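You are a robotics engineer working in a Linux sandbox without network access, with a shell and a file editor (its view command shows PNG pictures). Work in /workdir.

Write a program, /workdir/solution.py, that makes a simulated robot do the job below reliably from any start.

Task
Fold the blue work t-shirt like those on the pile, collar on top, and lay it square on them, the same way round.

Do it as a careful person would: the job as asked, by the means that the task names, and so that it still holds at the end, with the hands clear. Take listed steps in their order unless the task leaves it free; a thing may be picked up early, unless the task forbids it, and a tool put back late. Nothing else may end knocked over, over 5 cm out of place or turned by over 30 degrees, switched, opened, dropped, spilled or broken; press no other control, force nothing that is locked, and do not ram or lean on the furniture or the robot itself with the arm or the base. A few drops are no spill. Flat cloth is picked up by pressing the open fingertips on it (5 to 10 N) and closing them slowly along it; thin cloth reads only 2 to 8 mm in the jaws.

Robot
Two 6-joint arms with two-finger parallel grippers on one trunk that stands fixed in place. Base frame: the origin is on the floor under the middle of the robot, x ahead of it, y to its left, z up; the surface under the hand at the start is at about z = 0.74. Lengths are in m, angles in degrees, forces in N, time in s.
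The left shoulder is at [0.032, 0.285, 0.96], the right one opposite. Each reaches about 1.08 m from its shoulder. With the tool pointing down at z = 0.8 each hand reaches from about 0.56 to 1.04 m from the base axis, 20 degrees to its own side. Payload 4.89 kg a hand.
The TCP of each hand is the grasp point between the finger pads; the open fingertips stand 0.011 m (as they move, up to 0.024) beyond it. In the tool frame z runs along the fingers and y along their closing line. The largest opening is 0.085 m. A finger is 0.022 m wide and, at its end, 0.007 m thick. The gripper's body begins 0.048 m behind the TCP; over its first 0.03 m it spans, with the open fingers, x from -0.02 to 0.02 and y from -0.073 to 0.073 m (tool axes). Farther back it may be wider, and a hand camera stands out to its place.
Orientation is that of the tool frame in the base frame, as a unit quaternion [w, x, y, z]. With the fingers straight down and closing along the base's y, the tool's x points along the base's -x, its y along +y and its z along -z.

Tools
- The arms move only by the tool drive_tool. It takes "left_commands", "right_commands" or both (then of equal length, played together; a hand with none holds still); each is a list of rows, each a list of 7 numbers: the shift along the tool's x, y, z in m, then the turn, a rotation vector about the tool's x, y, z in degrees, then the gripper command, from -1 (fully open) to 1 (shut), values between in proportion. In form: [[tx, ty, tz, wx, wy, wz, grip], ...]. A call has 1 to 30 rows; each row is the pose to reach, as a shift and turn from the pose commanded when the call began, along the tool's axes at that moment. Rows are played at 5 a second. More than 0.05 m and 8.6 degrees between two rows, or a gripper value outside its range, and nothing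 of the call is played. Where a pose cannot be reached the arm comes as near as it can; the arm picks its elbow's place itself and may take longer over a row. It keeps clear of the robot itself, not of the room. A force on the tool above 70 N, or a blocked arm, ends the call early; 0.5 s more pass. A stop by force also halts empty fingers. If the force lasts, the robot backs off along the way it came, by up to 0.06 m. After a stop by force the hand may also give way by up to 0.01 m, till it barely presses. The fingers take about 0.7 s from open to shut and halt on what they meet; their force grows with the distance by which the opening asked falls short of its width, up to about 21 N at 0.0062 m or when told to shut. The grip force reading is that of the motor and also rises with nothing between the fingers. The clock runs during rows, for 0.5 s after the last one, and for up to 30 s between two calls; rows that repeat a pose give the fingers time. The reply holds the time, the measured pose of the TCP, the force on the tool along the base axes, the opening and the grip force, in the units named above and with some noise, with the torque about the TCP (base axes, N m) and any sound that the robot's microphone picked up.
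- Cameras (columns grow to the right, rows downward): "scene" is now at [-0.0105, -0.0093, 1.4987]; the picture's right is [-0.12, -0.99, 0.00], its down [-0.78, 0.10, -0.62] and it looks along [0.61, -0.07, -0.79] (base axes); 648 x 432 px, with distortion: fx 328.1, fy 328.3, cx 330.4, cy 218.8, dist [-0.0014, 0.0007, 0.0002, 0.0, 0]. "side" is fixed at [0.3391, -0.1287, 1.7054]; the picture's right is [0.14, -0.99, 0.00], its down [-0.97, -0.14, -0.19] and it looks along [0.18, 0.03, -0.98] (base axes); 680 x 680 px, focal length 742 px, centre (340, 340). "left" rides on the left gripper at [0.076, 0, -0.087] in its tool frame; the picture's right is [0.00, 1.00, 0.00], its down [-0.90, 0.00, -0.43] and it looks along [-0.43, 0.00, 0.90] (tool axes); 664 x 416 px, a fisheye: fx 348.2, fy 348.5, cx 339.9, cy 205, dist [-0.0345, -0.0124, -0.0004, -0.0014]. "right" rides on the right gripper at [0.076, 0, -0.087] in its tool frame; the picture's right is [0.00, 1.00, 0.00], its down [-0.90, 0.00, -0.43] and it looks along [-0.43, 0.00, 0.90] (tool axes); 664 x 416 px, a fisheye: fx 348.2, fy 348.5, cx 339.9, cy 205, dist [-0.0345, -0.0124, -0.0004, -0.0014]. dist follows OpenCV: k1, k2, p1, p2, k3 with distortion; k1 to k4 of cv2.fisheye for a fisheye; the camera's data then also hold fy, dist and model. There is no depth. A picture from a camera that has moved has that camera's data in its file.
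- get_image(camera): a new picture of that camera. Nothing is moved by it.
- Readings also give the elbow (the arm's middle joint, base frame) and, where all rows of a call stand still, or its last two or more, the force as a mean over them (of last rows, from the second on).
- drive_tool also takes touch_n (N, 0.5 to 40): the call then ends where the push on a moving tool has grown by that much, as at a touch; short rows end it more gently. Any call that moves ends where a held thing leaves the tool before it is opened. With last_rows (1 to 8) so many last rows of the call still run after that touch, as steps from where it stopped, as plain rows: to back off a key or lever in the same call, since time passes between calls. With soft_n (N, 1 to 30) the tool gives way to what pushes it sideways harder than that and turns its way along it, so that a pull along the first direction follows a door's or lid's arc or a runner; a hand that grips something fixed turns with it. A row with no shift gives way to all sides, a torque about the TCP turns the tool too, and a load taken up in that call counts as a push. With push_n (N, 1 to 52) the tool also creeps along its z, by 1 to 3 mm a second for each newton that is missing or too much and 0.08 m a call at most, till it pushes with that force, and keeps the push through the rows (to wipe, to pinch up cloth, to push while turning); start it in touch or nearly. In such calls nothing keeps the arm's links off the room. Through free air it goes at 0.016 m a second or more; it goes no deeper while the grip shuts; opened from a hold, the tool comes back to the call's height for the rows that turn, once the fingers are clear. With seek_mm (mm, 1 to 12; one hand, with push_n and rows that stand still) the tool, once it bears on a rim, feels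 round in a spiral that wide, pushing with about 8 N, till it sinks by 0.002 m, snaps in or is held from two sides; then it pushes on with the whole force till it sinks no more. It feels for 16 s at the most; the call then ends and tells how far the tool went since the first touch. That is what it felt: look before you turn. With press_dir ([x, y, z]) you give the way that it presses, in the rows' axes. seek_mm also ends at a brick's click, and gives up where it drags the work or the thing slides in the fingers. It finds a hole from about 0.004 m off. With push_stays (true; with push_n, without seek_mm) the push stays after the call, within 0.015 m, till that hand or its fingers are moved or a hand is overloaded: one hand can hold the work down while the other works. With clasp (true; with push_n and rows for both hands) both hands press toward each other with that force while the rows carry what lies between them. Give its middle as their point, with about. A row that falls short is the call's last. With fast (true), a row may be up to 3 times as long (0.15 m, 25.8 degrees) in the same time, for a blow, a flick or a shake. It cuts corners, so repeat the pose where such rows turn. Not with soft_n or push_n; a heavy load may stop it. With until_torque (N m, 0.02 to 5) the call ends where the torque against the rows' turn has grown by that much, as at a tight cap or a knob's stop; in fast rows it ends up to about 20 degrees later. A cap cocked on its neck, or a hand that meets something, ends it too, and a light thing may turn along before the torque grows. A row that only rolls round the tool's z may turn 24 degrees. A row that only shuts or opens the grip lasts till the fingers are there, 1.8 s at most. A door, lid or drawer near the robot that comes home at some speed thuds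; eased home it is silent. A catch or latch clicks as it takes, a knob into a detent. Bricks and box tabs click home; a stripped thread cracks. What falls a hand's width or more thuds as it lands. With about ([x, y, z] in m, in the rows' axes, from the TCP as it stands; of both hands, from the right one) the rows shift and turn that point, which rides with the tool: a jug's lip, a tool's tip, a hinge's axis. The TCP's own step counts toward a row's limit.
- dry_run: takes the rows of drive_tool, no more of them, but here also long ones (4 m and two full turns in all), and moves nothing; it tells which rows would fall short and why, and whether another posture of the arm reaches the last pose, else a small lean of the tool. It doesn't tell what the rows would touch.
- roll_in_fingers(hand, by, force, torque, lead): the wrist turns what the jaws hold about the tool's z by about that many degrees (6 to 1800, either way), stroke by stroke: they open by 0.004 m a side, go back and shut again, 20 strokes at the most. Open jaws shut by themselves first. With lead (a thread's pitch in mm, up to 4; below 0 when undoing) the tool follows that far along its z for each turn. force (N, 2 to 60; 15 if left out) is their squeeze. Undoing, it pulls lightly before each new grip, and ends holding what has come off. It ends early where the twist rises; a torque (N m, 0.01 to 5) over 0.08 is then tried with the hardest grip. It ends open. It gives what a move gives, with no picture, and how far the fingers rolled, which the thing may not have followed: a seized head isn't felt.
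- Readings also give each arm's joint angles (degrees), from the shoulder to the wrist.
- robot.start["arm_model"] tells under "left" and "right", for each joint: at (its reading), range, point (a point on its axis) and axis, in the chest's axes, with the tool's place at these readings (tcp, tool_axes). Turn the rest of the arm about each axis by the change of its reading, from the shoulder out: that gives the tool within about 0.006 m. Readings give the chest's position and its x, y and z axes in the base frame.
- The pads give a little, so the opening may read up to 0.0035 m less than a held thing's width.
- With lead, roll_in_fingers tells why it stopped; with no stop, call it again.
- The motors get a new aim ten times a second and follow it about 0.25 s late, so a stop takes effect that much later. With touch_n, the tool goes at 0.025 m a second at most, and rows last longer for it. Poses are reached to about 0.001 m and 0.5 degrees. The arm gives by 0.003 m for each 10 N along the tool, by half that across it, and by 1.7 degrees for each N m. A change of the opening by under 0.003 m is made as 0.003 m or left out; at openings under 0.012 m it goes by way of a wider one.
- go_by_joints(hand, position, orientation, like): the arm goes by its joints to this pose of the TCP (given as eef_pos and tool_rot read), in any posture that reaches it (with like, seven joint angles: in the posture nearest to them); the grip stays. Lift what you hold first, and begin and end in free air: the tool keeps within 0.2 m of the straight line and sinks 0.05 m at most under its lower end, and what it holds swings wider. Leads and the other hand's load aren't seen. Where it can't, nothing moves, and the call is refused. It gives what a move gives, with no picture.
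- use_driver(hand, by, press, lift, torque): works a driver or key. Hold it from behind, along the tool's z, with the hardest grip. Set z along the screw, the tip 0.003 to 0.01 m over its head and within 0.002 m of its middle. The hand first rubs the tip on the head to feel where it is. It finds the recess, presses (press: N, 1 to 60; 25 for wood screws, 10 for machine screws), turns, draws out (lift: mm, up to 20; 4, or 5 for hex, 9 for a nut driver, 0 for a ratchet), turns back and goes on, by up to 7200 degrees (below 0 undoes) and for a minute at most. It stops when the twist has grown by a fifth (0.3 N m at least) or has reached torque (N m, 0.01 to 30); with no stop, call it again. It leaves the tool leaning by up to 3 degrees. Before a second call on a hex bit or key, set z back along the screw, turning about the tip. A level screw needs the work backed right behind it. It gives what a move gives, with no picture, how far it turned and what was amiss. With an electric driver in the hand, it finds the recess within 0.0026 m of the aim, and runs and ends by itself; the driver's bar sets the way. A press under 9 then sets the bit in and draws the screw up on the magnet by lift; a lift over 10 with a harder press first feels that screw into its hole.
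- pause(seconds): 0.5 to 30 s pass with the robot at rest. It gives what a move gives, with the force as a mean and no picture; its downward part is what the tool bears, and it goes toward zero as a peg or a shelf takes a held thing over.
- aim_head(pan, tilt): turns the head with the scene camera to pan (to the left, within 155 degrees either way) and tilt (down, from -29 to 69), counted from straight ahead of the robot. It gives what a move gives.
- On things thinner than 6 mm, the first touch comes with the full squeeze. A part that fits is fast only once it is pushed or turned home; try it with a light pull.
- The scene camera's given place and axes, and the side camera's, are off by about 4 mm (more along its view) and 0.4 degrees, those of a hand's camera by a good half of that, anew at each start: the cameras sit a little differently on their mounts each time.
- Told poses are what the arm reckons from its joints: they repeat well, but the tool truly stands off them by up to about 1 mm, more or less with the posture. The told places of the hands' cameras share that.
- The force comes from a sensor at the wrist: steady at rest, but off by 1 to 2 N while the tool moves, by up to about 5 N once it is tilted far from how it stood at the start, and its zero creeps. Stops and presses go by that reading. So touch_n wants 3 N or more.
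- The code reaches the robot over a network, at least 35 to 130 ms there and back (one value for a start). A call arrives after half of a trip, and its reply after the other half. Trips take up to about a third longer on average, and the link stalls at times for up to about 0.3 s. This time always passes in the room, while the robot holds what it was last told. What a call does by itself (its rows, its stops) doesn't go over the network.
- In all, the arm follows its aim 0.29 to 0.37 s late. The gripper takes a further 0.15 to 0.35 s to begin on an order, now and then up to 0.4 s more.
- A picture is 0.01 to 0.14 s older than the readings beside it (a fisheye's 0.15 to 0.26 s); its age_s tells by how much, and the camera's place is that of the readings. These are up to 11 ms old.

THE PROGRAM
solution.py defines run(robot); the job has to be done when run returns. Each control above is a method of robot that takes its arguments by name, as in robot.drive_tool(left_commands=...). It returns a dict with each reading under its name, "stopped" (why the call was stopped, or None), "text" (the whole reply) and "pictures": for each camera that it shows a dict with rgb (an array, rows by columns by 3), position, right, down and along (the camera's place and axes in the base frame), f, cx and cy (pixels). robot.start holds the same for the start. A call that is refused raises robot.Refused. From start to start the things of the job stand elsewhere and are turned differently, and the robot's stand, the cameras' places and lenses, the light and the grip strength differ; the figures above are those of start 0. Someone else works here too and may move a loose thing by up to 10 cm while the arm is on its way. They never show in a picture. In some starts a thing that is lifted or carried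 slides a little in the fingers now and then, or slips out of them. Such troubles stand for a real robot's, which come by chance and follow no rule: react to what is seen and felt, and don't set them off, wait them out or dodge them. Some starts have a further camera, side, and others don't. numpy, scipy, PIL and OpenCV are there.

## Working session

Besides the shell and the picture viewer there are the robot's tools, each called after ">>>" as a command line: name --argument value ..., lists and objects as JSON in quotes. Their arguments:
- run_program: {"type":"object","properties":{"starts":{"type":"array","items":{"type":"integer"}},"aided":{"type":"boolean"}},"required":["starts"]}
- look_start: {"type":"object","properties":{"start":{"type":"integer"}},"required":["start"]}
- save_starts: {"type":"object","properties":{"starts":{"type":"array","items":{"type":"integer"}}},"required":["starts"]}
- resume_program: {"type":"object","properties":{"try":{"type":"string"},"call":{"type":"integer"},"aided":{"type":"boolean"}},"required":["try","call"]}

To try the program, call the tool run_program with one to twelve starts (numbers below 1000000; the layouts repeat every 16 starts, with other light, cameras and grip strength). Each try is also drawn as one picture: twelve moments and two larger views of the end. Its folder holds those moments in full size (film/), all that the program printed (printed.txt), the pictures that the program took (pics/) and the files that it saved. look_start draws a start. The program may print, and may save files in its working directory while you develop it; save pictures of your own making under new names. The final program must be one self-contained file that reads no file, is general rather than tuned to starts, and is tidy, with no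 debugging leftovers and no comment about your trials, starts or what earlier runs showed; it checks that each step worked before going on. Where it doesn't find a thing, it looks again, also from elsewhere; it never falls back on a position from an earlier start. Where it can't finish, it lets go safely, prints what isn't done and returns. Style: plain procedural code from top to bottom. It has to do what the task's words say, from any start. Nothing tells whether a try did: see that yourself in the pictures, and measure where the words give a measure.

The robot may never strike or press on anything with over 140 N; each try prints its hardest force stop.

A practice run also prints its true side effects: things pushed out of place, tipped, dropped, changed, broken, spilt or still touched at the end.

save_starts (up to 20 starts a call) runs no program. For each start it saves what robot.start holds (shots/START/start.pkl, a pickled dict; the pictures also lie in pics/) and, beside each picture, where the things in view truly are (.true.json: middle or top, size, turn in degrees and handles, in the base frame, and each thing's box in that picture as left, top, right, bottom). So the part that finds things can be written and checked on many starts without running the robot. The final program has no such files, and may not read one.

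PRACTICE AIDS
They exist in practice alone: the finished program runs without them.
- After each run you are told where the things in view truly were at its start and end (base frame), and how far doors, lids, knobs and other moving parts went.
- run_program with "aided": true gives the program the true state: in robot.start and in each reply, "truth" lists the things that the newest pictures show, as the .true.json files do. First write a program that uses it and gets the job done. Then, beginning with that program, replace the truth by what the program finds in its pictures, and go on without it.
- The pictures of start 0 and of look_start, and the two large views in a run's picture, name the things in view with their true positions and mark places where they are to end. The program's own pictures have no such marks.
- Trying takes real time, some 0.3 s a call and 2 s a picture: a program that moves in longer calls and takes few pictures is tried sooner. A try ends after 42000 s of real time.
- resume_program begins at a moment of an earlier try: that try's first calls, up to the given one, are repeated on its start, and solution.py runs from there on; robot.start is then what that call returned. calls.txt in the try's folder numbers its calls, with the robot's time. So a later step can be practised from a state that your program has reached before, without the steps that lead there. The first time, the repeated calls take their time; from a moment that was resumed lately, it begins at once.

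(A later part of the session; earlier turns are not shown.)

```bash
cd /workdir && ls && wc -l dev/*.py solution.py && cat dev/core.py
```

```text
allmock.sh
build.py
cal.py
cam.py
crop.py
dev
ed.py
ends.py
final.py
geo.py
geo2.py
geo3.py
geo4.py
geo5.py
holds.py
laid.py
laid2.py
laid3.py
mock.py
mont.py
old
pics
piles.py
reach.py
real.py
runs
seq.py
shots
sides.py
sim
solution.py
st.py
start0
story.py
t1.py
t10.py
t11.py
t12.py
t13.py
t14.py
t15.py
t16.py
t17.py
t18.py
t19.py
t2.py
t20.py
t21.py
t22.py
t23.py
t24.py
t25.py
t26.py
t27.py
t28.py
t29.py
t3.py
t30.py
t4.py
t5.py
t6.py
t7.py
t8.py
t9.py
tops.py
track.py
v
zoom.py
   462 dev/core.py
     9 dev/e1.py
    17 dev/e2.py
    19 dev/e3.py
    32 dev/e4.py
    33 dev/e5.py
    68 dev/e6.py
   204 dev/e7.py
    45 dev/e8.py
    37 dev/e9.py
    99 dev/exp.py
   300 dev/fold.py
   162 dev/grip.py
   357 dev/lib.py
     7 dev/res.py
   102 dev/shape.py
   286 dev/spread.py
    74 dev/survey.py
  1492 solution.py
  3805 total
import time, pickle  #dbg
from itertools import islice, product

import numpy as np
import cv2
from scipy import ndimage
from scipy.spatial.transform import Rotation

HANDS = ("left", "right")
OTHER = {"left": "right", "right": "left"}
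OUT = {"left": 1.0, "right": -1.0}
UP = np.array([0.0, 0.0, 1.0])
TABLE = 0.74
UPPER, FORE, OFFSET, WRIST, TOOL = 0.425, 0.392, 0.127, 0.1, 0.242
FOOT = {"left": np.array([0.06, 0.42, 0.96]), "right": np.array([0.06, -0.42, 0.96])}
CELL = 0.003
GRID = np.stack(np.meshgrid(np.arange(0.1, 1.6, CELL), np.arange(-1.4, 1.3, CELL), indexing="ij"), -1)
TIME_LIMIT = 2000
S = {}


class Trouble(Exception):
    pass


def note(*a):  #dbg
    with open("log.txt", "a") as f:  #dbg
        print(*[np.round(x, 3).tolist() if isinstance(x, (np.ndarray, float)) else x for x in a], file=f)  #dbg


def save(name, im):  #dbg
    S["n"] = S.get("n", 0) + 1  #dbg
    cv2.imwrite(f"d{S['n']:03d}_{name}.png", im)  #dbg


# ---------------------------------------------------------------- geometry

def unit(v):
    v = np.asarray(v, float)
    return v / (np.linalg.norm(v) + 1e-12)


def heading(deg):
    return np.array([np.cos(np.radians(deg)), np.sin(np.radians(deg))])


def bearing(v):
    return float(np.degrees(np.arctan2(v[1], v[0])))


def wrap(deg, period=360.0):
    return (deg + period / 2) % period - period / 2


def leftward(v):
    return np.array([-v[1], v[0]])


def at(xy, z):
    return np.array([xy[0], xy[1], z])


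def turned(axis, deg):
    return Rotation.from_rotvec(unit(axis) * np.radians(deg)).as_matrix()


def down(yaw=0.0, tilt=0.0):
    """Tool pointing down, jaws closing across the heading yaw, fingers tilted toward that heading."""
    return turned(UP, yaw) @ turned([0, -1, 0], tilt) @ np.diag([-1.0, 1.0, -1.0])


def posture(hand, p, R):
    """Joint places of an arm for a tool pose; span is the distance from shoulder to wrist."""
    wrist = np.asarray(p) - TOOL * R[:, 2]
    d = wrist - FOOT[hand]
    pan = np.arctan2(d[1], d[0]) + OUT[hand] * np.arcsin(OFFSET / max(np.hypot(d[0], d[1]), OFFSET))
    ahead = np.array([np.cos(pan), np.sin(pan), 0.0])
    across = np.cross(UP, ahead)
    link = unit(np.cross(R[:, 2], across))
    cuff = wrist - WRIST * link
    r, h = (cuff - FOOT[hand]) @ ahead, cuff[2] - FOOT[hand][2]
    span = np.hypot(r, h)
    rise = np.arctan2(h, r) + np.arccos(np.clip((UPPER ** 2 + span ** 2 - FORE ** 2) / (2 * UPPER * span), -1, 1))
    roll = np.degrees(np.arctan2(-R[:, 0] @ np.cross(link, R[:, 2]), -R[:, 0] @ link))
    return {"span": span, "roll": roll, "wrist": wrist, "cuff": cuff, "inward": -OUT[hand] * across,
            "elbow": FOOT[hand] + UPPER * (np.cos(rise) * ahead + np.sin(rise) * UP)}


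def reaches(hand, p, R, floor=TABLE):
    """Whether an arm can take a pose with its hand above the floor and its links above the pile and clear of the walls."""
    a = posture(hand, p, R)
    if not (0.175 <= a["span"] <= 0.803 and abs(a["roll"]) < 168):
        return False
    bench = S["bench"]
    for k, (*ends, radius) in enumerate(limbs(hand, p, R, 0.045)[4:10]):
        for end in ends:
            if (end[2] - radius < (floor + 0.006 if k < 3 else PILE_TOP + 0.02) or end[0] + radius > bench.get("back", 9) - 0.02
                    or end[1] - radius < bench.get("right", -9) or np.hypot(end[0], end[1]) - radius < 0.08):
                return False
    return True


def leaned(hand, p, R, limit=90, floor=TABLE, wish=0):
    """R leaned away from the arm's foot just as far as it takes to reach p; None where p is out of reach."""
    axis = np.cross(at(np.asarray(p) - FOOT[hand], 0), UP)
    for angle in sorted(range(-30, limit + 1, 2), key=lambda a: abs(a - wish)):
        if reaches(hand, p, turned(axis, angle) @ R, floor):
            return turned(axis, angle) @ R
    return None


def fingertip(width):
    """How far the fingertips stand beyond the TCP at this opening."""
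    return np.sqrt(0.0572 ** 2 - (width / 2 - 0.0049) ** 2) - 0.0326


def limbs(hand, p, R, width):
    """The arm as capsules (end, end, radius), the four of the fingers first."""
    a = posture(hand, p, R)
    side, foot, elbow, cuff = a["inward"], FOOT[hand], a["elbow"], a["cuff"]
    half, z = width / 2, R[:, 2]
    parts = []
    for y in (R[:, 1], -R[:, 1]):
        parts += [(p + y * (half + 0.004) + z * (fingertip(width) - 0.006), p + y * (half + 0.008) - z * 0.02, 0.015),
                  (p + y * (half + 0.015) - z * 0.03, p + y * (half / 2 + 0.03) - z * 0.08, 0.024)]
    return parts + [(p - z * 0.07, p - z * 0.1, 0.035), (p - z * 0.095, p - z * 0.095 + R[:, 0] * 0.08, 0.026),
                    (a["wrist"] - z * 0.02, p - z * 0.09, 0.052), (cuff, a["wrist"], 0.06),
                    (cuff - side * OFFSET, cuff + side * 0.02, 0.058), (elbow, cuff - side * OFFSET, 0.058),
                    (elbow + side * 0.16, elbow, 0.075), (foot + side * 0.138, elbow + side * 0.131, 0.066),
                    (foot, foot + side * 0.17, 0.075), (foot - UP * 0.15, foot, 0.08)]


def beads(parts):
    """Capsules as rows of spheres: x, y, z, radius."""
    return np.array([[*(a + (b - a) * s), r] for a, b, r in parts
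                     for s in np.linspace(0, 1, int(np.linalg.norm(b - a) / (0.6 * r)) + 2)])


def gap(a, b):
    return float((np.linalg.norm(a[:, None, :3] - b[None, :, :3], axis=-1) - a[:, None, 3] - b[None, :, 3]).min())


def best_pair(options, width, before):
    """Of each hand's options (cost, place, turn) the cheapest two that keep the arms apart, also at the poses before them, or None."""
    arms = {}
    for pair in sorted(product(*(range(len(options[h])) for h in HANDS)), key=lambda ks: sum(options[h][k][0] for h, k in zip(HANDS, ks))):
        for h, k in zip(HANDS, pair):
            if (h, k) not in arms:
                arms[h, k] = [beads(limbs(h, *one, width)) for one in (options[h][k][1:], before(h, *options[h][k][1:]))]
        if all(gap(*both) > 0.02 for both in zip(*(arms[key] for key in zip(HANDS, pair)))):
            return {h: options[h][k][1:] for h, k in zip(HANDS, pair)}
    return None


# ---------------------------------------------------------------- motion

def pose(hand):
    w, x, y, z = S["now"][hand + "_tool_rot"]
    return np.array(S["now"][hand + "_eef_pos"], float), Rotation.from_quat([x, y, z, w]).as_matrix()


def yaw_of(R):
    return bearing(R[:, 1]) - 90


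def fingertips(hand):
    p, R = pose(hand)
    return p + R[:, 2] * fingertip(0.0)


def opening(hand):
    return S["now"][hand + "_grip_width"]


def holds(hand):
    return S["jaw"][hand] == 0 and opening(hand) > 0.0012


def both_hold():
    return all(holds(h) for h in HANDS)


def take(reply):
    if "left_eef_pos" in reply:
        S["now"] = reply
    return reply


def play(paths, **options):
    """Play rows of (position, rotation, opening) for one or both hands; returns why it stopped, if it did."""
    count = len(next(iter(paths.values())))
    for first in range(0, count, 30):
        commands = {}
        for hand, path in paths.items():
            p0, R0 = pose(hand)
            commands[hand + "_commands"], last = [], np.zeros(3)
            for p, R, S["jaw"][hand] in path[first:first + 30]:
                spin = Rotation.from_matrix(R0.T @ R).as_rotvec(degrees=True)
                last = spin - 360 * unit(spin) * (np.linalg.norm(spin - last) > 180)
                commands[hand + "_commands"].append([float(v) for v in (*R0.T @ (p - p0), *last, np.clip(1 - 2 * S["jaw"][hand] / 0.085, -1, 1))])
        t0 = time.time()  #dbg
        r = take(S["robot"].drive_tool(**commands, **options))
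        extra = [l for l in r["text"].split("\n") if l and not l.startswith(("left_", "right_", "time_s", "chest", "head", "left joints", "right joints", "truth"))]  #dbg
        if extra: note("   >>", " / ".join(extra)[:300])  #dbg
        note(f"t={r['time_s']:.1f} n={min(30, count - first)} real={time.time() - t0:.0f}", *[f"| {h[0]} {np.round(r[h+'_eef_pos'],3)} F{r[h+'_wrist_force']} w={r[h+'_grip_width']}" for h in HANDS])  #dbg
        if r["stopped"]:
            return r["stopped"]
        if any(np.linalg.norm(pose(h)[0] - paths[h][first:first + 30][-1][0]) > 0.015 for h in paths):
            return "fell short"
    return None


def rows(ways, step):
    """Rows from the present poses through waypoints (position, rotation[, opening]), the hands in step."""
    last = {h: pose(h) for h in ways}
    width = dict(S["jaw"])
    paths = {h: [] for h in ways}
    for k in range(len(next(iter(ways.values())))):
        legs, count = {}, 1
        for h, way in ways.items():
            (p0, R0), (p, R) = last[h], way[k][:2]
            width[h] = way[k][2] if len(way[k]) > 2 else width[h]
            spin = Rotation.from_matrix(R0.T @ R).as_rotvec()
            rolls = [posture(h, p0 + (p - p0) * s, R0 @ Rotation.from_rotvec(spin * s).as_matrix())["roll"] for s in (0, 0.5, 1)]
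            if abs(rolls[1] - (rolls[0] + rolls[2]) / 2) > 130:
                spin -= 2 * np.pi * unit(spin)
            count = max(count, int(np.ceil(max(np.linalg.norm(p - p0) / step, np.degrees(np.linalg.norm(spin)) / max(7.8, 170 * step)))))
            legs[h], last[h] = (p0, R0, p, spin), (p, R)
        for h, (p0, R0, p, spin) in legs.items():
            paths[h] += [(p0 + (p - p0) * s, R0 @ Rotation.from_rotvec(spin * s).as_matrix(), width[h])
                         for s in np.arange(1, count + 1) / count]
    return paths


def move(ways, step=0.045, rest=0, **options):
    """Go through the waypoints in rows of this length and wait there for some rows; returns why it stopped, if it did."""
    paths = {h: path + path[-1:] * rest for h, path in rows(ways, step).items()}
    why = play(paths, **options, **({"fast": True} if step > 0.046 else {}))
    if why in ("fell short",) or (why and "left the tool" in why):
        why = play(rows({h: way[-1:] for h, way in ways.items()}, min(step, 0.045)), **options)
    return why


def room_along(ways):
    """The least room between the arms on the way through waypoints for both hands."""
    paths = rows(ways, 0.05)
    return min(gap(*(beads(limbs(h, *row)) for h, row in zip(HANDS, both))) for both in zip(*(paths[h] for h in HANDS)))


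def park(hand):
    """A pose beside the work from which the arm hides little of the bench."""
    return (*spot(hand, [0.42, 0.62 if hand == "left" else -0.4, 1.05]), 0.045)


def travel(goals, clear=0.12, rest=1):
    """Raise open hands clear of the cloth and bring them to their goals (place, turn, opening) so that the arms keep apart."""
    options = {}
    for h in HANDS:
        p, R = pose(h)
        high = p + R[:, 2] * max(TABLE + clear - p[2], 0) / min(R[2, 2], -0.5)
        risen = (high, next(turn for turn in (leaned(h, high, R), R) if turn is not None))
        if h in goals:
            options[h] = [[risen, via, goals[h]] for via in (goals[h], risen, park(h))]
        else:
            options[h] = [[(p, R)] * 3] + [[risen, park(h), park(h)]] * (not holds(h))
    best, most = None, -np.inf
    for ks in sorted(product(*(range(len(options[h])) for h in HANDS)), key=sum):
        ways = {h: options[h][k][:3 if any(ks) else 2] for h, k in zip(HANDS, ks)}
        room = room_along(ways)
        if room > most + 0.002:
            best, most = {h: ways[h] for h, k in zip(HANDS, ks) if k or h in goals}, room
        if most > 0.015:
            break
    if most <= 0.015 or any(ks): note("travel", ks, most)  #dbg
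    if most < min(0.002, room_along({h: [pose(h)] for h in HANDS}) - 0.002):
        raise Trouble("the arms are in each other's way")
    return move(best, step=0.08, rest=rest)


def spot(hand, p, yaw=0.0, wish=0):
    """A pose at p with the tool as upright as the arm's reach allows, drawn in where p is too far."""
    p = np.asarray(p, float)
    for _ in range(60):
        R = leaned(hand, p, down(yaw), wish=wish)
        if R is not None:
            return p, R
        p = p + 0.01 * unit(FOOT[hand] + [0.45, 0, 0] - p)
    raise Trouble("a place is out of reach")


def carrying(tips, turns, toward, wish=0, floor=TABLE, last=None):
    """Poses that bring both shut hands' fingertips to these points, coming from the last ones, or None.

    The tools keep these turns but for a lean toward a direction, as near the wish as reach and room allow."""
    def halfway(h, p, R):
        return ((p + last[h][0]) / 2, Rotation.from_matrix([R, last[h][1]]).mean().as_matrix()) if last else (p, R)

    def gets_there(h, p, R):
        if R[2, 2] > -0.3 or not reaches(h, p, R, floor):
            return False
        way = [posture(h, *one) for one in (last[h] if last else (p, R), halfway(h, p, R), (p, R))]
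        return way[1]["span"] < 0.81 and np.ptp([a["roll"] for a in way]) < 150

    toward, options = at(toward, 0), {}
    for h in HANDS:
        if np.linalg.norm(tips[h] - FOOT[h]) > 1.14:
            return None
        leans = [(abs(tip - wish) + abs(bank), turned(np.cross(UP, toward), tip) @ turned(toward, bank) @ turns[h])
                 for tip, bank in product(range(-60, 61, 10), repeat=2)]
        leans = [(cost + (0.5 * np.degrees(np.arccos(min(R[:, 2] @ last[h][1][:, 2], 1))) if last else 0), tips[h] - R[:, 2] * fingertip(0.0), R) for cost, R in leans]
        options[h] = list(islice((o for o in sorted(leans, key=lambda o: o[0]) if gets_there(h, *o[1:])), 40))
    return best_pair(options, 0.03, halfway)


def route(start, stations):
    """The poses of both hands at these stations, each given as for carrying, coming from the start's; None if there is no way."""
    poses = [start]
    for station in stations:
        poses.append(carrying(*station, last=poses[-1]))
        if poses[-1] is None:
            return None
    return {h: [both[h] for both in poses[1:]] for h in HANDS}


def carry(stations, step=0.045, rest=0):
    """Take both hands through these stations; they have to get there and still hold the cloth."""
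    ways = route({h: pose(h) for h in HANDS}, stations)
    if ways is None:
        raise Trouble("a place is out of reach")
    if move(ways, step, rest) or not both_hold():
        raise Trouble("the cloth was lost on the way")


def set_jaws(hands, width):
    return play({h: [(*pose(h), width)] for h in hands})


# ---------------------------------------------------------------- pictures

def project(pic, points):
    d = (points - np.asarray(pic["position"])).astype(np.float32)
    x, y, z = (d @ np.asarray(pic[k], np.float32) for k in ("right", "down", "along"))
    k = pic.get("dist")
    if pic.get("model") == "fisheye":
        r = np.hypot(x, y) + 1e-9
        t = np.arctan2(r, z)
        s = t * np.polyval([k[3], k[2], k[1], k[0], 1], t * t) / r
        u, v, ok = x * s, y * s, t < 0.98
    else:
        u, v = x / np.maximum(z, 0.02), y / np.maximum(z, 0.02)
        r2 = u * u + v * v
        ok = (z > 0.02) & (r2 < 4)
        if k is not None:
            s = np.polyval([k[4], k[1], k[0], 1], r2)
            u, v = u * s + 2 * k[2] * u * v + k[3] * (r2 + 2 * u * u), v * s + k[2] * (r2 + 2 * v * v) + 2 * k[3] * u * v
    u, v = u * pic["f"] + pic["cx"], v * pic.get("fy", pic["f"]) + pic["cy"]
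    height, width = pic["rgb"].shape[:2]
    return u, v, ok & (u >= 1) & (v >= 1) & (u <= width - 2) & (v <= height - 2)


def rays(pic, u, v):
    x, y = (u - pic["cx"]) / pic["f"], (v - pic["cy"]) / pic.get("fy", pic["f"])
    z = np.ones_like(x)
    if pic.get("model") == "fisheye":
        k, t = pic["dist"], np.linspace(0, 1.4, 200)
        r = np.hypot(x, y) + 1e-9
        t = np.interp(r, t * np.polyval([k[3], k[2], k[1], k[0], 1], t * t), t)
        x, y, z = x / r * np.sin(t), y / r * np.sin(t), np.cos(t)
    d = np.stack([x, y, z], -1) @ np.array([pic["right"], pic["down"], pic["along"]])
    return d / np.linalg.norm(d, axis=-1, keepdims=True)


def behind_arms(pic, camera):
    """The pixels that show the robot's own arms."""
    height, width = pic["rgb"].shape[:2]
    d = rays(pic, *np.meshgrid(np.arange(1.5, width, 4), np.arange(1.5, height, 4))).astype(np.float32)
    hit = np.zeros(d.shape[:2], bool)
    for hand in HANDS:
        parts = limbs(hand, *pose(hand), opening(hand))
        for bead in beads(parts[:5] if hand == camera else parts):
            c = (bead[:3] - pic["position"]).astype(np.float32)
            hit |= d @ c > np.sqrt(max(c @ c - bead[3] ** 2, 0))
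    return cv2.resize(hit.astype(np.uint8), (width, height), interpolation=cv2.INTER_NEAREST) > 0


def picture(camera, reply=None):
    """A picture with its blue cloth, the yellow and white of the print on it, and the arms marked."""
    reply = reply or take(S["robot"].get_image(camera=camera))
    for t in reply.get("truth", []):  #dbg
        if t["name"].startswith("blue"): S["truth"] = t; note("   truth", camera, t.get("own_corners"), t.get("neck"), t.get("lies_open"), t.get("top_z"))  #dbg
    S["piletruth"] = [(t["centre"], t["yaw"] + 90) for t in reply.get("truth", []) if t["name"].startswith("folded")]  #dbg
    pic = dict(reply["pictures"][camera])
    tone = np.log(cv2.GaussianBlur(pic["rgb"].astype(np.float32), (0, 0), 0.9) + 4)
    blue, green = tone[..., 2] - tone[..., 1], tone[..., 1] - tone[..., 0]
    cloth = ((blue - 0.6 * green > 0.08) & (blue > 0.11)).astype(np.uint8)
    pic["arms"] = behind_arms(pic, camera).astype(np.uint8)
    pic["cloth"] = ndimage.binary_fill_holes(cv2.morphologyEx(cloth, cv2.MORPH_OPEN, np.ones((3, 3), np.uint8))).astype(np.uint8)
    if camera != "side": S["pk"] = S.get("pk", 0) + 1; pickle.dump({"now": {k: v for k, v in S["now"].items() if k not in ("pictures", "truth", "text")}, "camera": camera, "pile": S["pile"], "bench": S["bench"], "truth": S.get("truth"), "pos": pic["position"], "piletruth": S.get("piletruth"), "pic": {**reply["pictures"][camera], "rgb": cv2.imencode(".png", pic["rgb"])[1]}}, open(f"p{S['pk']:03d}_{camera}.pkl", "wb")); note("   pic", S["pk"], camera)  #dbg
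    pic["tone"] = np.stack([tone[..., 1], green, blue], -1)
    return pic


def head_picture(point):
    d = np.asarray(point, float) - S["eye"]
    tilt = np.clip(np.degrees(np.arctan2(-d[2], np.hypot(d[0], d[1]))), -25, 68)
    if np.hypot(bearing(d) - S["gaze"][0], tilt - S["gaze"][1]) > 4:
        S["gaze"] = (bearing(d), float(tilt))
        take(S["robot"].aim_head(pan=S["gaze"][0], tilt=S["gaze"][1]))
    return picture("scene")


def level(xy, z):
    return np.concatenate([xy, np.full(xy.shape[:-1] + (1,), z)], -1)


def lookup(pic, points):
    """For a sheet of points in the room: where the picture shows cloth, where it shows anything, and the tones."""
    u, v, ok = project(pic, points)
    u, v = u.astype(np.float32), v.astype(np.float32)
    seen = ok & (cv2.remap(pic["arms"] * 255, u, v, cv2.INTER_LINEAR) == 0)
    cloth = seen & (cv2.remap(pic["cloth"] * 255, u, v, cv2.INTER_LINEAR) > 127)
    return cloth, seen, cv2.remap(pic["tone"], u, v, cv2.INTER_LINEAR)


def blobs(mask, least):
    """The filled patches of a mask with at least so many cells, largest first."""
    labels, count = ndimage.label(ndimage.binary_fill_holes(mask))
    sizes = np.bincount(labels.ravel(), minlength=count + 1)
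    return [labels == k for k in np.argsort(-sizes) if k and sizes[k] >= least]


def grown(mask, cells):
    return cv2.dilate(mask.astype(np.uint8), cv2.getStructuringElement(cv2.MORPH_ELLIPSE, (2 * cells + 1,) * 2)) > 0


def cell_of(xy):
    return tuple(np.clip(np.round((np.asarray(xy)[:2] - GRID[0, 0]) / CELL).astype(int), 0, np.array(GRID.shape[:2]) - 1))


def time_left():
    return S["now"]["time_s"] < S["until"]


def begin(robot):
    S.clear()
    S.update(robot=robot, now=robot.start, gaze=(999.0, 999.0), bench={}, pile=None, home=None, stacked=False, tried=[])
    S["jaw"] = {h: opening(h) if opening(h) > 0.015 else 0.0 for h in HANDS}
    S["eye"] = np.array([-0.03, 0.0, 1.48])


def topview(name, pic, marks=(), lines=(), z=TABLE + 0.004, other=None):  #dbg
    im, best = np.zeros(GRID.shape[:2] + (3,), "u1"), np.full(GRID.shape[:2], 99.0)  #dbg
    for q in [pic] + [other] * (other is not None):  #dbg
        u, v, ok = project(q, level(GRID, z))  #dbg
        u[~ok] = -9  #dbg
        cost = np.linalg.norm(level(GRID, z) - q["position"], axis=-1) + 100 * ~ok + 5 * cv2.remap(q["arms"], u.astype("f4"), v.astype("f4"), cv2.INTER_NEAREST)  #dbg
        im[cost < best] = cv2.remap(q["rgb"][..., ::-1].copy(), u.astype("f4"), v.astype("f4"), cv2.INTER_LINEAR)[cost < best]  #dbg
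        best = np.minimum(best, cost)  #dbg
    for m in marks: cv2.circle(im, tuple(int(x) for x in cell_of(m)[::-1]), 3, (0, 0, 255), 1)  #dbg
    for l in lines: cv2.polylines(im, [np.array([cell_of(m)[::-1] for m in l], np.int32)], True, (0, 255, 255), 1)  #dbg
    save(name, im[:400, 130:830][::-1, ::-1])  #dbg
```

```bash
cd /workdir && cat dev/fold.py
```

```text
# ---------------------------------------------------------------- folding

def in_hand():
    """Where the fingertips are over the bench, and how the tools are turned."""
    return {h: fingertips(h)[:2] for h in HANDS}, {h: pose(h)[1] for h in HANDS}


def set_free(way, width, sweep, sink=0.0, floor=TABLE):
    """Open the fingers so that those behind stay in place, sweep the cloth's end open along the way, sinking a little, and rise."""
    tips, turns = {h: fingertips(h) for h in HANDS}, in_hand()[1]
    for sweep in sweep * np.array([1, 0.85, 0.7, 0.5]):
        ends = carrying({h: tips[h] + at(way * (width / 2 + sweep), 0) for h in HANDS}, turns, way, 0, floor, {h: pose(h) for h in HANDS})
        if ends:
            break
    else:
        raise Trouble("there is no room to let go")
    note("sweep", sweep, *[f"{h} {turns[h][:, 2].round(2)} {ends[h][1][:, 2].round(2)}" for h in HANDS])  #dbg

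    def finger(h, R, opened, on, up):
        return tips[h] + at(way * (opened / 2 + on), up + opened / 2 * abs(R[2, 1])) - R[:, 2] * fingertip(opened), R, opened

    move({h: [finger(h, turns[h], s * width, 0, 0) for s in (0.5, 1, 1)] + [finger(h, ends[h][1], width, sweep, up) for up in (-sink, 0.012, 0.05)]
          for h in HANDS}, step=0.015)


def strip_x():
    return max(S["bench"]["front"] + FOLDED_WIDTH / 2 + 0.025, 0.61)


def long_edge(pic, fit, side):
    """The far (1) or near (-1) edge of the shirt."""
    toward = heading(fit[2])
    return edge_line(edge_scan(pic, placed(between([0.06 * side, 0.08], [0.06 * side, 0.6], 40), fit), side * leftward(toward), TABLE + 0.006), toward)


def fold_near_side(fit, corner, tip, far):
    """Draw the shirt nearer by its sleeve and hem corner and fold them over onto the back; returns the strip's fit."""
    inward = heading(fit[2] + 90)
    if not take_hold({"left": (tip, inward, 0.04), "right": (corner, heading(fit[2] + 135), 0.04)}, 15, S["near width"], S["near inset"], {h: inward for h in HANDS}):
        raise Trouble("the near side could not be taken")
    starts, turns = in_hand()
    flap = {h: (crossing(far, (starts[h], inward)) - starts[h]) @ inward - S["width"] for h in HANDS}
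    pull = max(placed([0, 0.3], fit)[0] - strip_x(), 0.03)
    starts = {h: starts[h] - inward * pull + leftward(inward) * OUT[h] * 0.006 for h in HANDS}
    carry([({h: at(starts[h] + inward * pull * s, TABLE + 0.012) for h in HANDS}, turns, inward) for s in (0.9, 0.0)], 0.03)
    fit = np.array([*(fit[:2] - inward * pull), fit[2]])
    middle = at(placed([0, 0.3], fit), TABLE)
    pic = head_picture(middle)
    far, toward = long_edge(pic, fit, 1)
    inward = leftward(toward)
    note("far fold", far, bearing(toward), "fit", fit, "flap", *flap.values())  #dbg
    topview("pulled", pic, lines=[[far - toward * 0.3, far + toward * 0.3]])  #dbg

    def swung(angle, short, up):
        tips = {h: at(starts[h] + inward * (flap[h] * (1 - np.cos(np.radians(angle))) - short[h]),
                      TABLE + up + S["near arc"] * flap[h] * np.sin(np.radians(angle))) for h in HANDS}
        return tips, turns, inward, S["near tip"] * angle / 180

    short = {"left": 0.05, "right": 0.035}
    carry([swung(a, {h: short[h] * a / 180 for h in HANDS}, 0.012 + 0.01 * a / 180) for a in (40, 75, 110, 145, 180)], 0.03)
    pic = head_picture(middle)
    near = long_edge(pic, fit, -1)
    for h in HANDS:
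        short[h] -= np.clip(2 * ((far - crossing(near, (starts[h], inward))) @ inward - S["width"]), 0, 0.06)
    note("near fold", near[0], bearing(near[1]), "short", *short.values())  #dbg
    topview("rolled", pic, lines=[[far - toward * 0.3, far + toward * 0.3], [near[0] - near[1] * 0.3, near[0] + near[1] * 0.3]])  #dbg
    carry([swung(180, short, 0.015)], 0.02)
    set_free(inward, 0.03, S["near sweep"])
    return np.array([*(far - inward * S["width"] / 2 + toward * ((fit[:2] - far) @ toward)), bearing(toward)])


def inspect_strip(guess):
    """The fit and the length of the shirt with its sides folded in."""
    pics = look_along(guess, {"left": [0, 0.16], "right": [0, 0.65]}, 0.085)
    topview("strip", pics["right"], other=pics["left"])  #dbg
    toward, outward = heading(guess[2]), leftward(heading(guess[2]))
    edges = {}
    for side in (1, -1):
        edges[side] = np.concatenate([edge_scan(pics[h], placed(between([0.03 * side, a], [0.03 * side, b], 16), guess), side * outward)
                                      for h, a, b in (("left", 0.07, 0.3), ("right", 0.44, 0.63))])
        note("strip side", side, [(round(float((p - guess[:2]) @ toward), 2), round(float((p - guess[:2]) @ outward), 3)) for p in edges[side][::3]])  #dbg
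    lines = [edge_line(edges[side], toward) for side in (1, -1)]
    axis = ((lines[0][0] + lines[1][0]) / 2, unit(lines[0][1] + lines[1][1]))
    tops = edge_scan(pics["left"], placed(between([-0.11, 0.1], [0.11, 0.1], 45), guess), -toward)
    if len(tops) < 10:
        raise Trouble("the collar is not in sight")
    fit = np.array([*(axis[0] + axis[1] * np.percentile((tops - axis[0]) @ axis[1], 5)), bearing(axis[1])])
    length = np.linalg.norm(crossing(hem_line(pics["right"], fit, -0.09, 0.09), axis) - fit[:2])
    note("strip", fit, "length", length, "width", (lines[0][0] - lines[1][0]) @ outward)  #dbg
    halves = np.abs((np.concatenate(list(edges.values())) - fit[:2]) @ leftward(axis[1]))
    note("halves", np.percentile(halves, [0, 10, 50, 90, 100]))  #dbg
    if np.percentile(np.abs(halves - FOLDED_WIDTH / 2), 90) > S["strip tol"] or abs(length - LENGTH) > 0.035:
        raise Trouble("the sides do not lie folded in evenly")
    return fit, length, [np.median((edges[side][-4:] - fit[:2]) @ leftward(axis[1])) for side in (1, -1)]


def hem_stations(fit, length, pull, starts):
    """The way of the hands that hold the hem: up, on by the pull, and over till they hover short of the shoulders."""
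    way, start = -heading(fit[2]), (starts["left"] + starts["right"]) / 2
    part = length / 2 - 0.055
    path = [(0.0, 0.03)] + [(0.08 - on, 0.2) for on in np.linspace(min(pull, 0.08), pull, int(pull / 0.1) + 1)]
    path += [(part * (1 + along) - pull, up * part) for along, up in ((-0.3, 0.88), (0.2, 0.85), (0.5, 0.58), (0.7, 0.3))]
    return [({h: at(starts[h] + unit(starts[h] - start) * S["pull"] / 2 + way * along, TABLE + up) for h in HANDS},
             {h: down(fit[2] + 90) for h in HANDS}, way) for along, up in path]


def find_shoulders(guess, span):
    """The middle between the points of the shoulders' edge that lie so far apart, as the hands above them see it."""
    toward, found = heading(guess[2]), []
    for h in HANDS:
        pic, outward = picture(h), OUT[h] * leftward(toward)
        save(h + "_look", pic["rgb"][..., ::-1])  #dbg
        side = edge_scan(pic, placed(between([0.09 * OUT[h], 0.06], [0.09 * OUT[h], 0.12]), guess), outward, TABLE + 0.008, 0.09)
        across = np.median((side - guess[:2]) @ outward) - (S["width"] - span) / 2 if len(side) else span / 2
        top = edge_scan(pic, placed(between([(across - 0.01) * OUT[h], 0.08], [(across + 0.01) * OUT[h], 0.08]), guess), -toward, reach=0.13)
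        if len(top) < 3:
            raise Trouble("the shoulders are not in sight")
        found.append(np.median(top, 0))
    note("shoulders", *found, "guess", placed([0, top_edge(span / 2)], guess))  #dbg
    return np.mean(found, 0)


def fold_hem(fit, length, sides):
    """Lay the hem over the sleeves, so far short of the top that the shirt gets as long as those on the pile; returns its fit."""
    way = -heading(fit[2])
    ways, yaws = {h: way for h in HANDS}, {h: fit[2] + 90 for h in HANDS}
    pull = max(fit[1] - max(left_end(S["pile"]) + 0.47, 0.45), 0.0)
    targets = {h: (placed([side - OUT[h] * S["hem side"], length], fit), way, 0) for h, side in zip(HANDS, sides)}
    if not any(take_hold(targets, leeway, S["hem width"], S["hem width"] / 2, ways, yaws, 0.004) for leeway in (0, 30)):
        raise Trouble("the hem could not be taken")
    starts = in_hand()[0]
    span = np.linalg.norm(starts["left"] - starts["right"])
    note("hem pull", pull, *[f"{h} {pose(h)[1][:, 2].round(2)} {yaw_of(pose(h)[1]):.0f}" for h in HANDS])  #dbg
    carry(hem_stations(fit, length, pull, starts), 0.04)
    fit = np.array([*(find_shoulders(np.array([*(fit[:2] - way * pull), fit[2]]), span) + way * top_edge(span / 2)), fit[2]])
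    carry([({h: at(placed([OUT[h] * (span + S["pull"]) / 2, S["short"] + S["hem width"] + back], fit), TABLE + up) for h in HANDS},
            {h: down(yaws[h]) for h in HANDS}, way, S["hem tip"]) for back, up in ((0.015, 0.05), (0.0, 0.022))], 0.025)
    set_free(way, 0.03, S["hem width"] + 0.012, 0.004)
    watch_hands("hem")  #dbg
    return fit


def take_fold(fit):
    """Pinch the fold of the packet near both its ends."""
    way, depth = -heading(fit[2]), (LENGTH + S["short"]) / 2 - 0.02
    ways, yaws = {h: way for h in HANDS}, {h: fit[2] + 90 for h in HANDS}
    targets = {h: (placed([OUT[h] * (S["width"] / 2 - S["fold side"]), depth], fit), way, 0) for h in HANDS}
    if not any(take_hold(targets, leeway, S["fold width"], S["fold inset"], ways, yaws, 0.004) for leeway in (0, 30)):
        raise Trouble("the fold could not be taken")
    watch_hands("fold")  #dbg


def watch_hands(name):  #dbg
    for h in HANDS: save(h + "_" + name, picture(h)["rgb"][..., ::-1])  #dbg


def watch(name, point):  #dbg
    pic = head_picture(point)  #dbg
    save("head_" + name, pic["rgb"][..., ::-1])  #dbg
    if "side" in S["robot"].start["pictures"] or S.get("side"): save("side_" + name, S["robot"].get_image(camera="side")["pictures"]["side"]["rgb"][..., ::-1])  #dbg


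# ---------------------------------------------------------------- the pile

def above_pile(fit):
    travel({"right": (*spot("right", at(placed([0, -0.17], fit), PILE_TOP + 0.36), fit[2]), 0.085)}, 0.2)
    return picture("right")


def measure_pile(guess):
    """The pile's middle and the bearing of its collar end, from the right hand's camera above it."""
    fit = np.array(guess, float)
    for attempt in range(3):
        pic = above_pile(fit)
        axis = heading(fit[2])
        try:
            sides = [edge_line(edge_scan(pic, placed(between([0.04 * s, -0.1], [0.04 * s, 0.1]), fit), s * leftward(axis), PILE_TOP - 0.01, 0.24), axis) for s in (1, -1)]
            near = edge_line(edge_scan(pic, placed(between([-0.12, -0.08], [0.12, -0.08], 20), fit), -axis, PILE_TOP - 0.01, 0.24), leftward(axis))
        except Trouble as t:
            note("pile trouble", t)  #dbg
            fit[:2] -= 0.04 * axis
            continue
        axis = unit(sides[0][1] + sides[1][1] - leftward(near[1]))
        corners = [crossing(side, near) for side in sides]
        found = np.array([*(np.mean(corners, 0) + axis * FOLDED_LENGTH / 2), bearing(axis)])
        width = np.linalg.norm(corners[0] - corners[1])
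        note("pile seen", found, width, S.get("piletruth"))  #dbg
        if np.linalg.norm(found[:2] - fit[:2]) < 0.05 and abs(width - FOLDED_WIDTH) < 0.04:
            return found
        fit = found
    raise Trouble("the pile cannot be made out")


def slide_pile(goal, tilt):
    """Push the pile sideways to the goal with both open fingertips against its foot."""
    start = S["pile"]
    side = -np.sign((goal[:2] - start[:2]) @ leftward(heading(start[2])))

    def finger(fit, gap, up):
        R = down(fit[2] - 90 * side, tilt)
        return touching(placed([side * (FOLDED_WIDTH / 2 + 0.011 + gap), 0], fit), R, 0.08, up), R, 0.08

    travel({"right": finger(start, 0.035, 0.12)}, 0.2, 0)
    move({"right": [finger(start, 0.035, 0.06), finger(start, 0.035, 0.006), finger(start, 0.005, 0.006)] + [finger(start + (goal - start) * s, 0, 0.006) for s in (0.25, 0.5, 0.75, 1)]}, step=0.025)
    move({"right": [finger(goal, 0.03, 0.008), finger(goal, 0.04, 0.16)]})
    S["pile"] = measure_pile(goal)


def hanging_at(middle, height, angle, span, floor=TABLE):
    """The station at which the hands hold the packet's fold level about a middle, its print facing along this bearing."""
    tips = {h: at(middle + OUT[h] * leftward(heading(angle)) * span / 2, height) for h in HANDS}
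    return tips, {h: down(angle + 90) for h in HANDS}, heading(angle), -S["last tip"], floor


def draping(pile, span):
    """Stations that let the hanging packet down over the far edge of the pile and trail it to the near one."""
    path = [(0.19, 0.385), (0.19, 0.32), (0.13, 0.26), (0.0, 0.155), (-0.1, 0.07), (S["jaws"], S["last up"])]
    return [hanging_at(placed([0, along], pile), PILE_TOP + up, pile[2], span, PILE_TOP) for along, up in path]


def pile_in_reach(pile):
    """The nearest place to the left at which both hands can lay the shirt on the pile."""
    start = carrying(*hanging_at(np.array([0.6, -0.2]), TABLE + 0.42, -20, 0.22))
    for shift in [0.0, *np.arange(0.04, 0.7, 0.03)]:
        for turn in sorted({0.0, *np.clip(np.array([5, 14, 22]) - pile[2], 0, 120 * shift)}):
            trial = pile + [-0.12 * shift * (pile[2] > 0), max(shift - 0.02, 0), turn]
            if route(start, draping(trial + [0.01, -0.01, 0], 0.215)):
                return pile + [0, shift, turn]
    raise Trouble("the pile is out of reach")


def lay_on_pile(angle):
    """Lift the packet by its fold, which lies at this bearing from its collar, and let it down on the pile with its other face up."""
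    way, hang = -heading(angle), 0.33
    starts = in_hand()[0]
    start, span = (starts["left"] + starts["right"]) / 2, np.linalg.norm(starts["left"] - starts["right"]) + S["pull"]
    ways = draping(S["pile"], span)
    risen = [*(start + way * 0.5 * hang), hang + 0.1, angle]
    goal = [*np.mean(list(ways[0][0].values()), 0)[:2], hang + 0.1, S["pile"][2]]
    path = [[*start, 0.03, angle], [*(start + way * 0.25 * hang), 0.65 * hang, angle], *np.linspace(risen, goal, 8)[:-1]]
    note("last grip", start, span, hang)  #dbg
    carry([hanging_at(np.array([x, y]), TABLE + up, turn, span) for x, y, up, turn in path] + ways[:1], 0.04, 3)
    S["stacked"] = True
    carry(ways[1:], 0.025)
    watch_hands("down")  #dbg
    set_free(-heading(S["pile"][2]), 0.035, S["last sweep"], S["last sink"], PILE_TOP)


def on_top(pic, across, along, z):
    """Places on the pile, across and along it from its middle, and what the picture shows there."""
    places = np.stack(np.meshgrid(across, along, indexing="ij"), -1)
    return places, *lookup(pic, level(placed(places, S["pile"]), z))


def top_view(thickness):
    """How far cloth juts out over the pile with a shirt so thick on it, and the place and bearing of the lettering on top."""
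    pic, steps = above_pile(S["pile"]), np.arange(-0.28, 0.28, 0.002)
    save("pile", pic["rgb"][..., ::-1])  #dbg
    found = blobs(on_top(pic, steps, steps, PILE_TOP + thickness / 3)[1], 5000)
    places, cloth, seen, tone = on_top(pic, steps, steps, PILE_TOP + thickness)
    light = places[print_on(cloth & found[0], seen, tone)] if found else []
    if len(light) < 500:
        raise Trouble("the print does not show on top of the pile")
    letters = light[np.abs(light[:, 1] - np.median(light[:, 1]) + 0.005) < 0.025]
    line = np.linalg.eigh(np.cov(letters.T))[1][:, 1]
    note("top view", places[found[0]].min(0), places[found[0]].max(0), len(light), letters.mean(0), wrap(bearing(line), 180))  #dbg
    return (np.abs(places[found[0]]).max(0) - [FOLDED_WIDTH / 2, FOLDED_LENGTH / 2]).max(), np.array([*letters.mean(0), wrap(bearing(line), 180)])


def find_collar():
    """The place on the pile of the shirt's top, going by the seam round its collar."""
    travel({"right": (*spot("right", at(placed([0, 0.1], S["pile"]), PILE_TOP + 0.16), S["pile"][2]), 0.085)}, 0.16, 2)
    pic = picture("right")
    save("collar", pic["rgb"][..., ::-1])  #dbg
    places, cloth, seen, tone = on_top(pic, np.arange(-0.13, 0.13, 0.001), np.arange(-0.02, 0.2, 0.001), PILE_TOP + 0.01)
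    plain = ~grown(~cloth | print_on(cloth, seen, tone), 7)
    if plain.mean() < 0.3:
        raise Trouble("the pile is not in sight")
    light = tone[..., 0] + tone[..., 2] / 2
    lines = cv2.GaussianBlur(light, (0, 0), 2.5) - light
    lines = np.float32(np.clip(lines / (2 * np.median(np.abs(lines[plain]))), -1, 1) * plain)
    arcs = [cv2.ellipse(np.zeros((201, 201), np.float32), (210, 100), (110, half), 0, 115, 245, 1) for half in (80, 85, 90, 95, 100)]
    match = np.max([cv2.filter2D(lines, -1, arc / arc.sum(), borderType=cv2.BORDER_CONSTANT) for arc in arcs], 0)
    top = places[np.unravel_index(match.argmax(), match.shape)] + [0, COLLAR_DEPTH]
    note("collar", top, match.max())  #dbg
    if match.max() < 0.45:
        raise Trouble("the collar does not lie open on top")
    return top


def inspect_stack(below):
    """Check that nothing juts out over the pile and that the collar and the lettering lie where those of the shirt below do."""
    jut, letters = top_view(0.035)
    if np.abs(find_collar() - [0, COLLAR_END]).max() > 0.025:
        raise Trouble("the collar does not lie over that of the shirt below")
    if jut > 0.02 or (np.abs(letters - below - [0, 0.012, 0]) > [0.025, 0.025, 8]).any():
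        raise Trouble("the shirt does not lie square on the pile")
```

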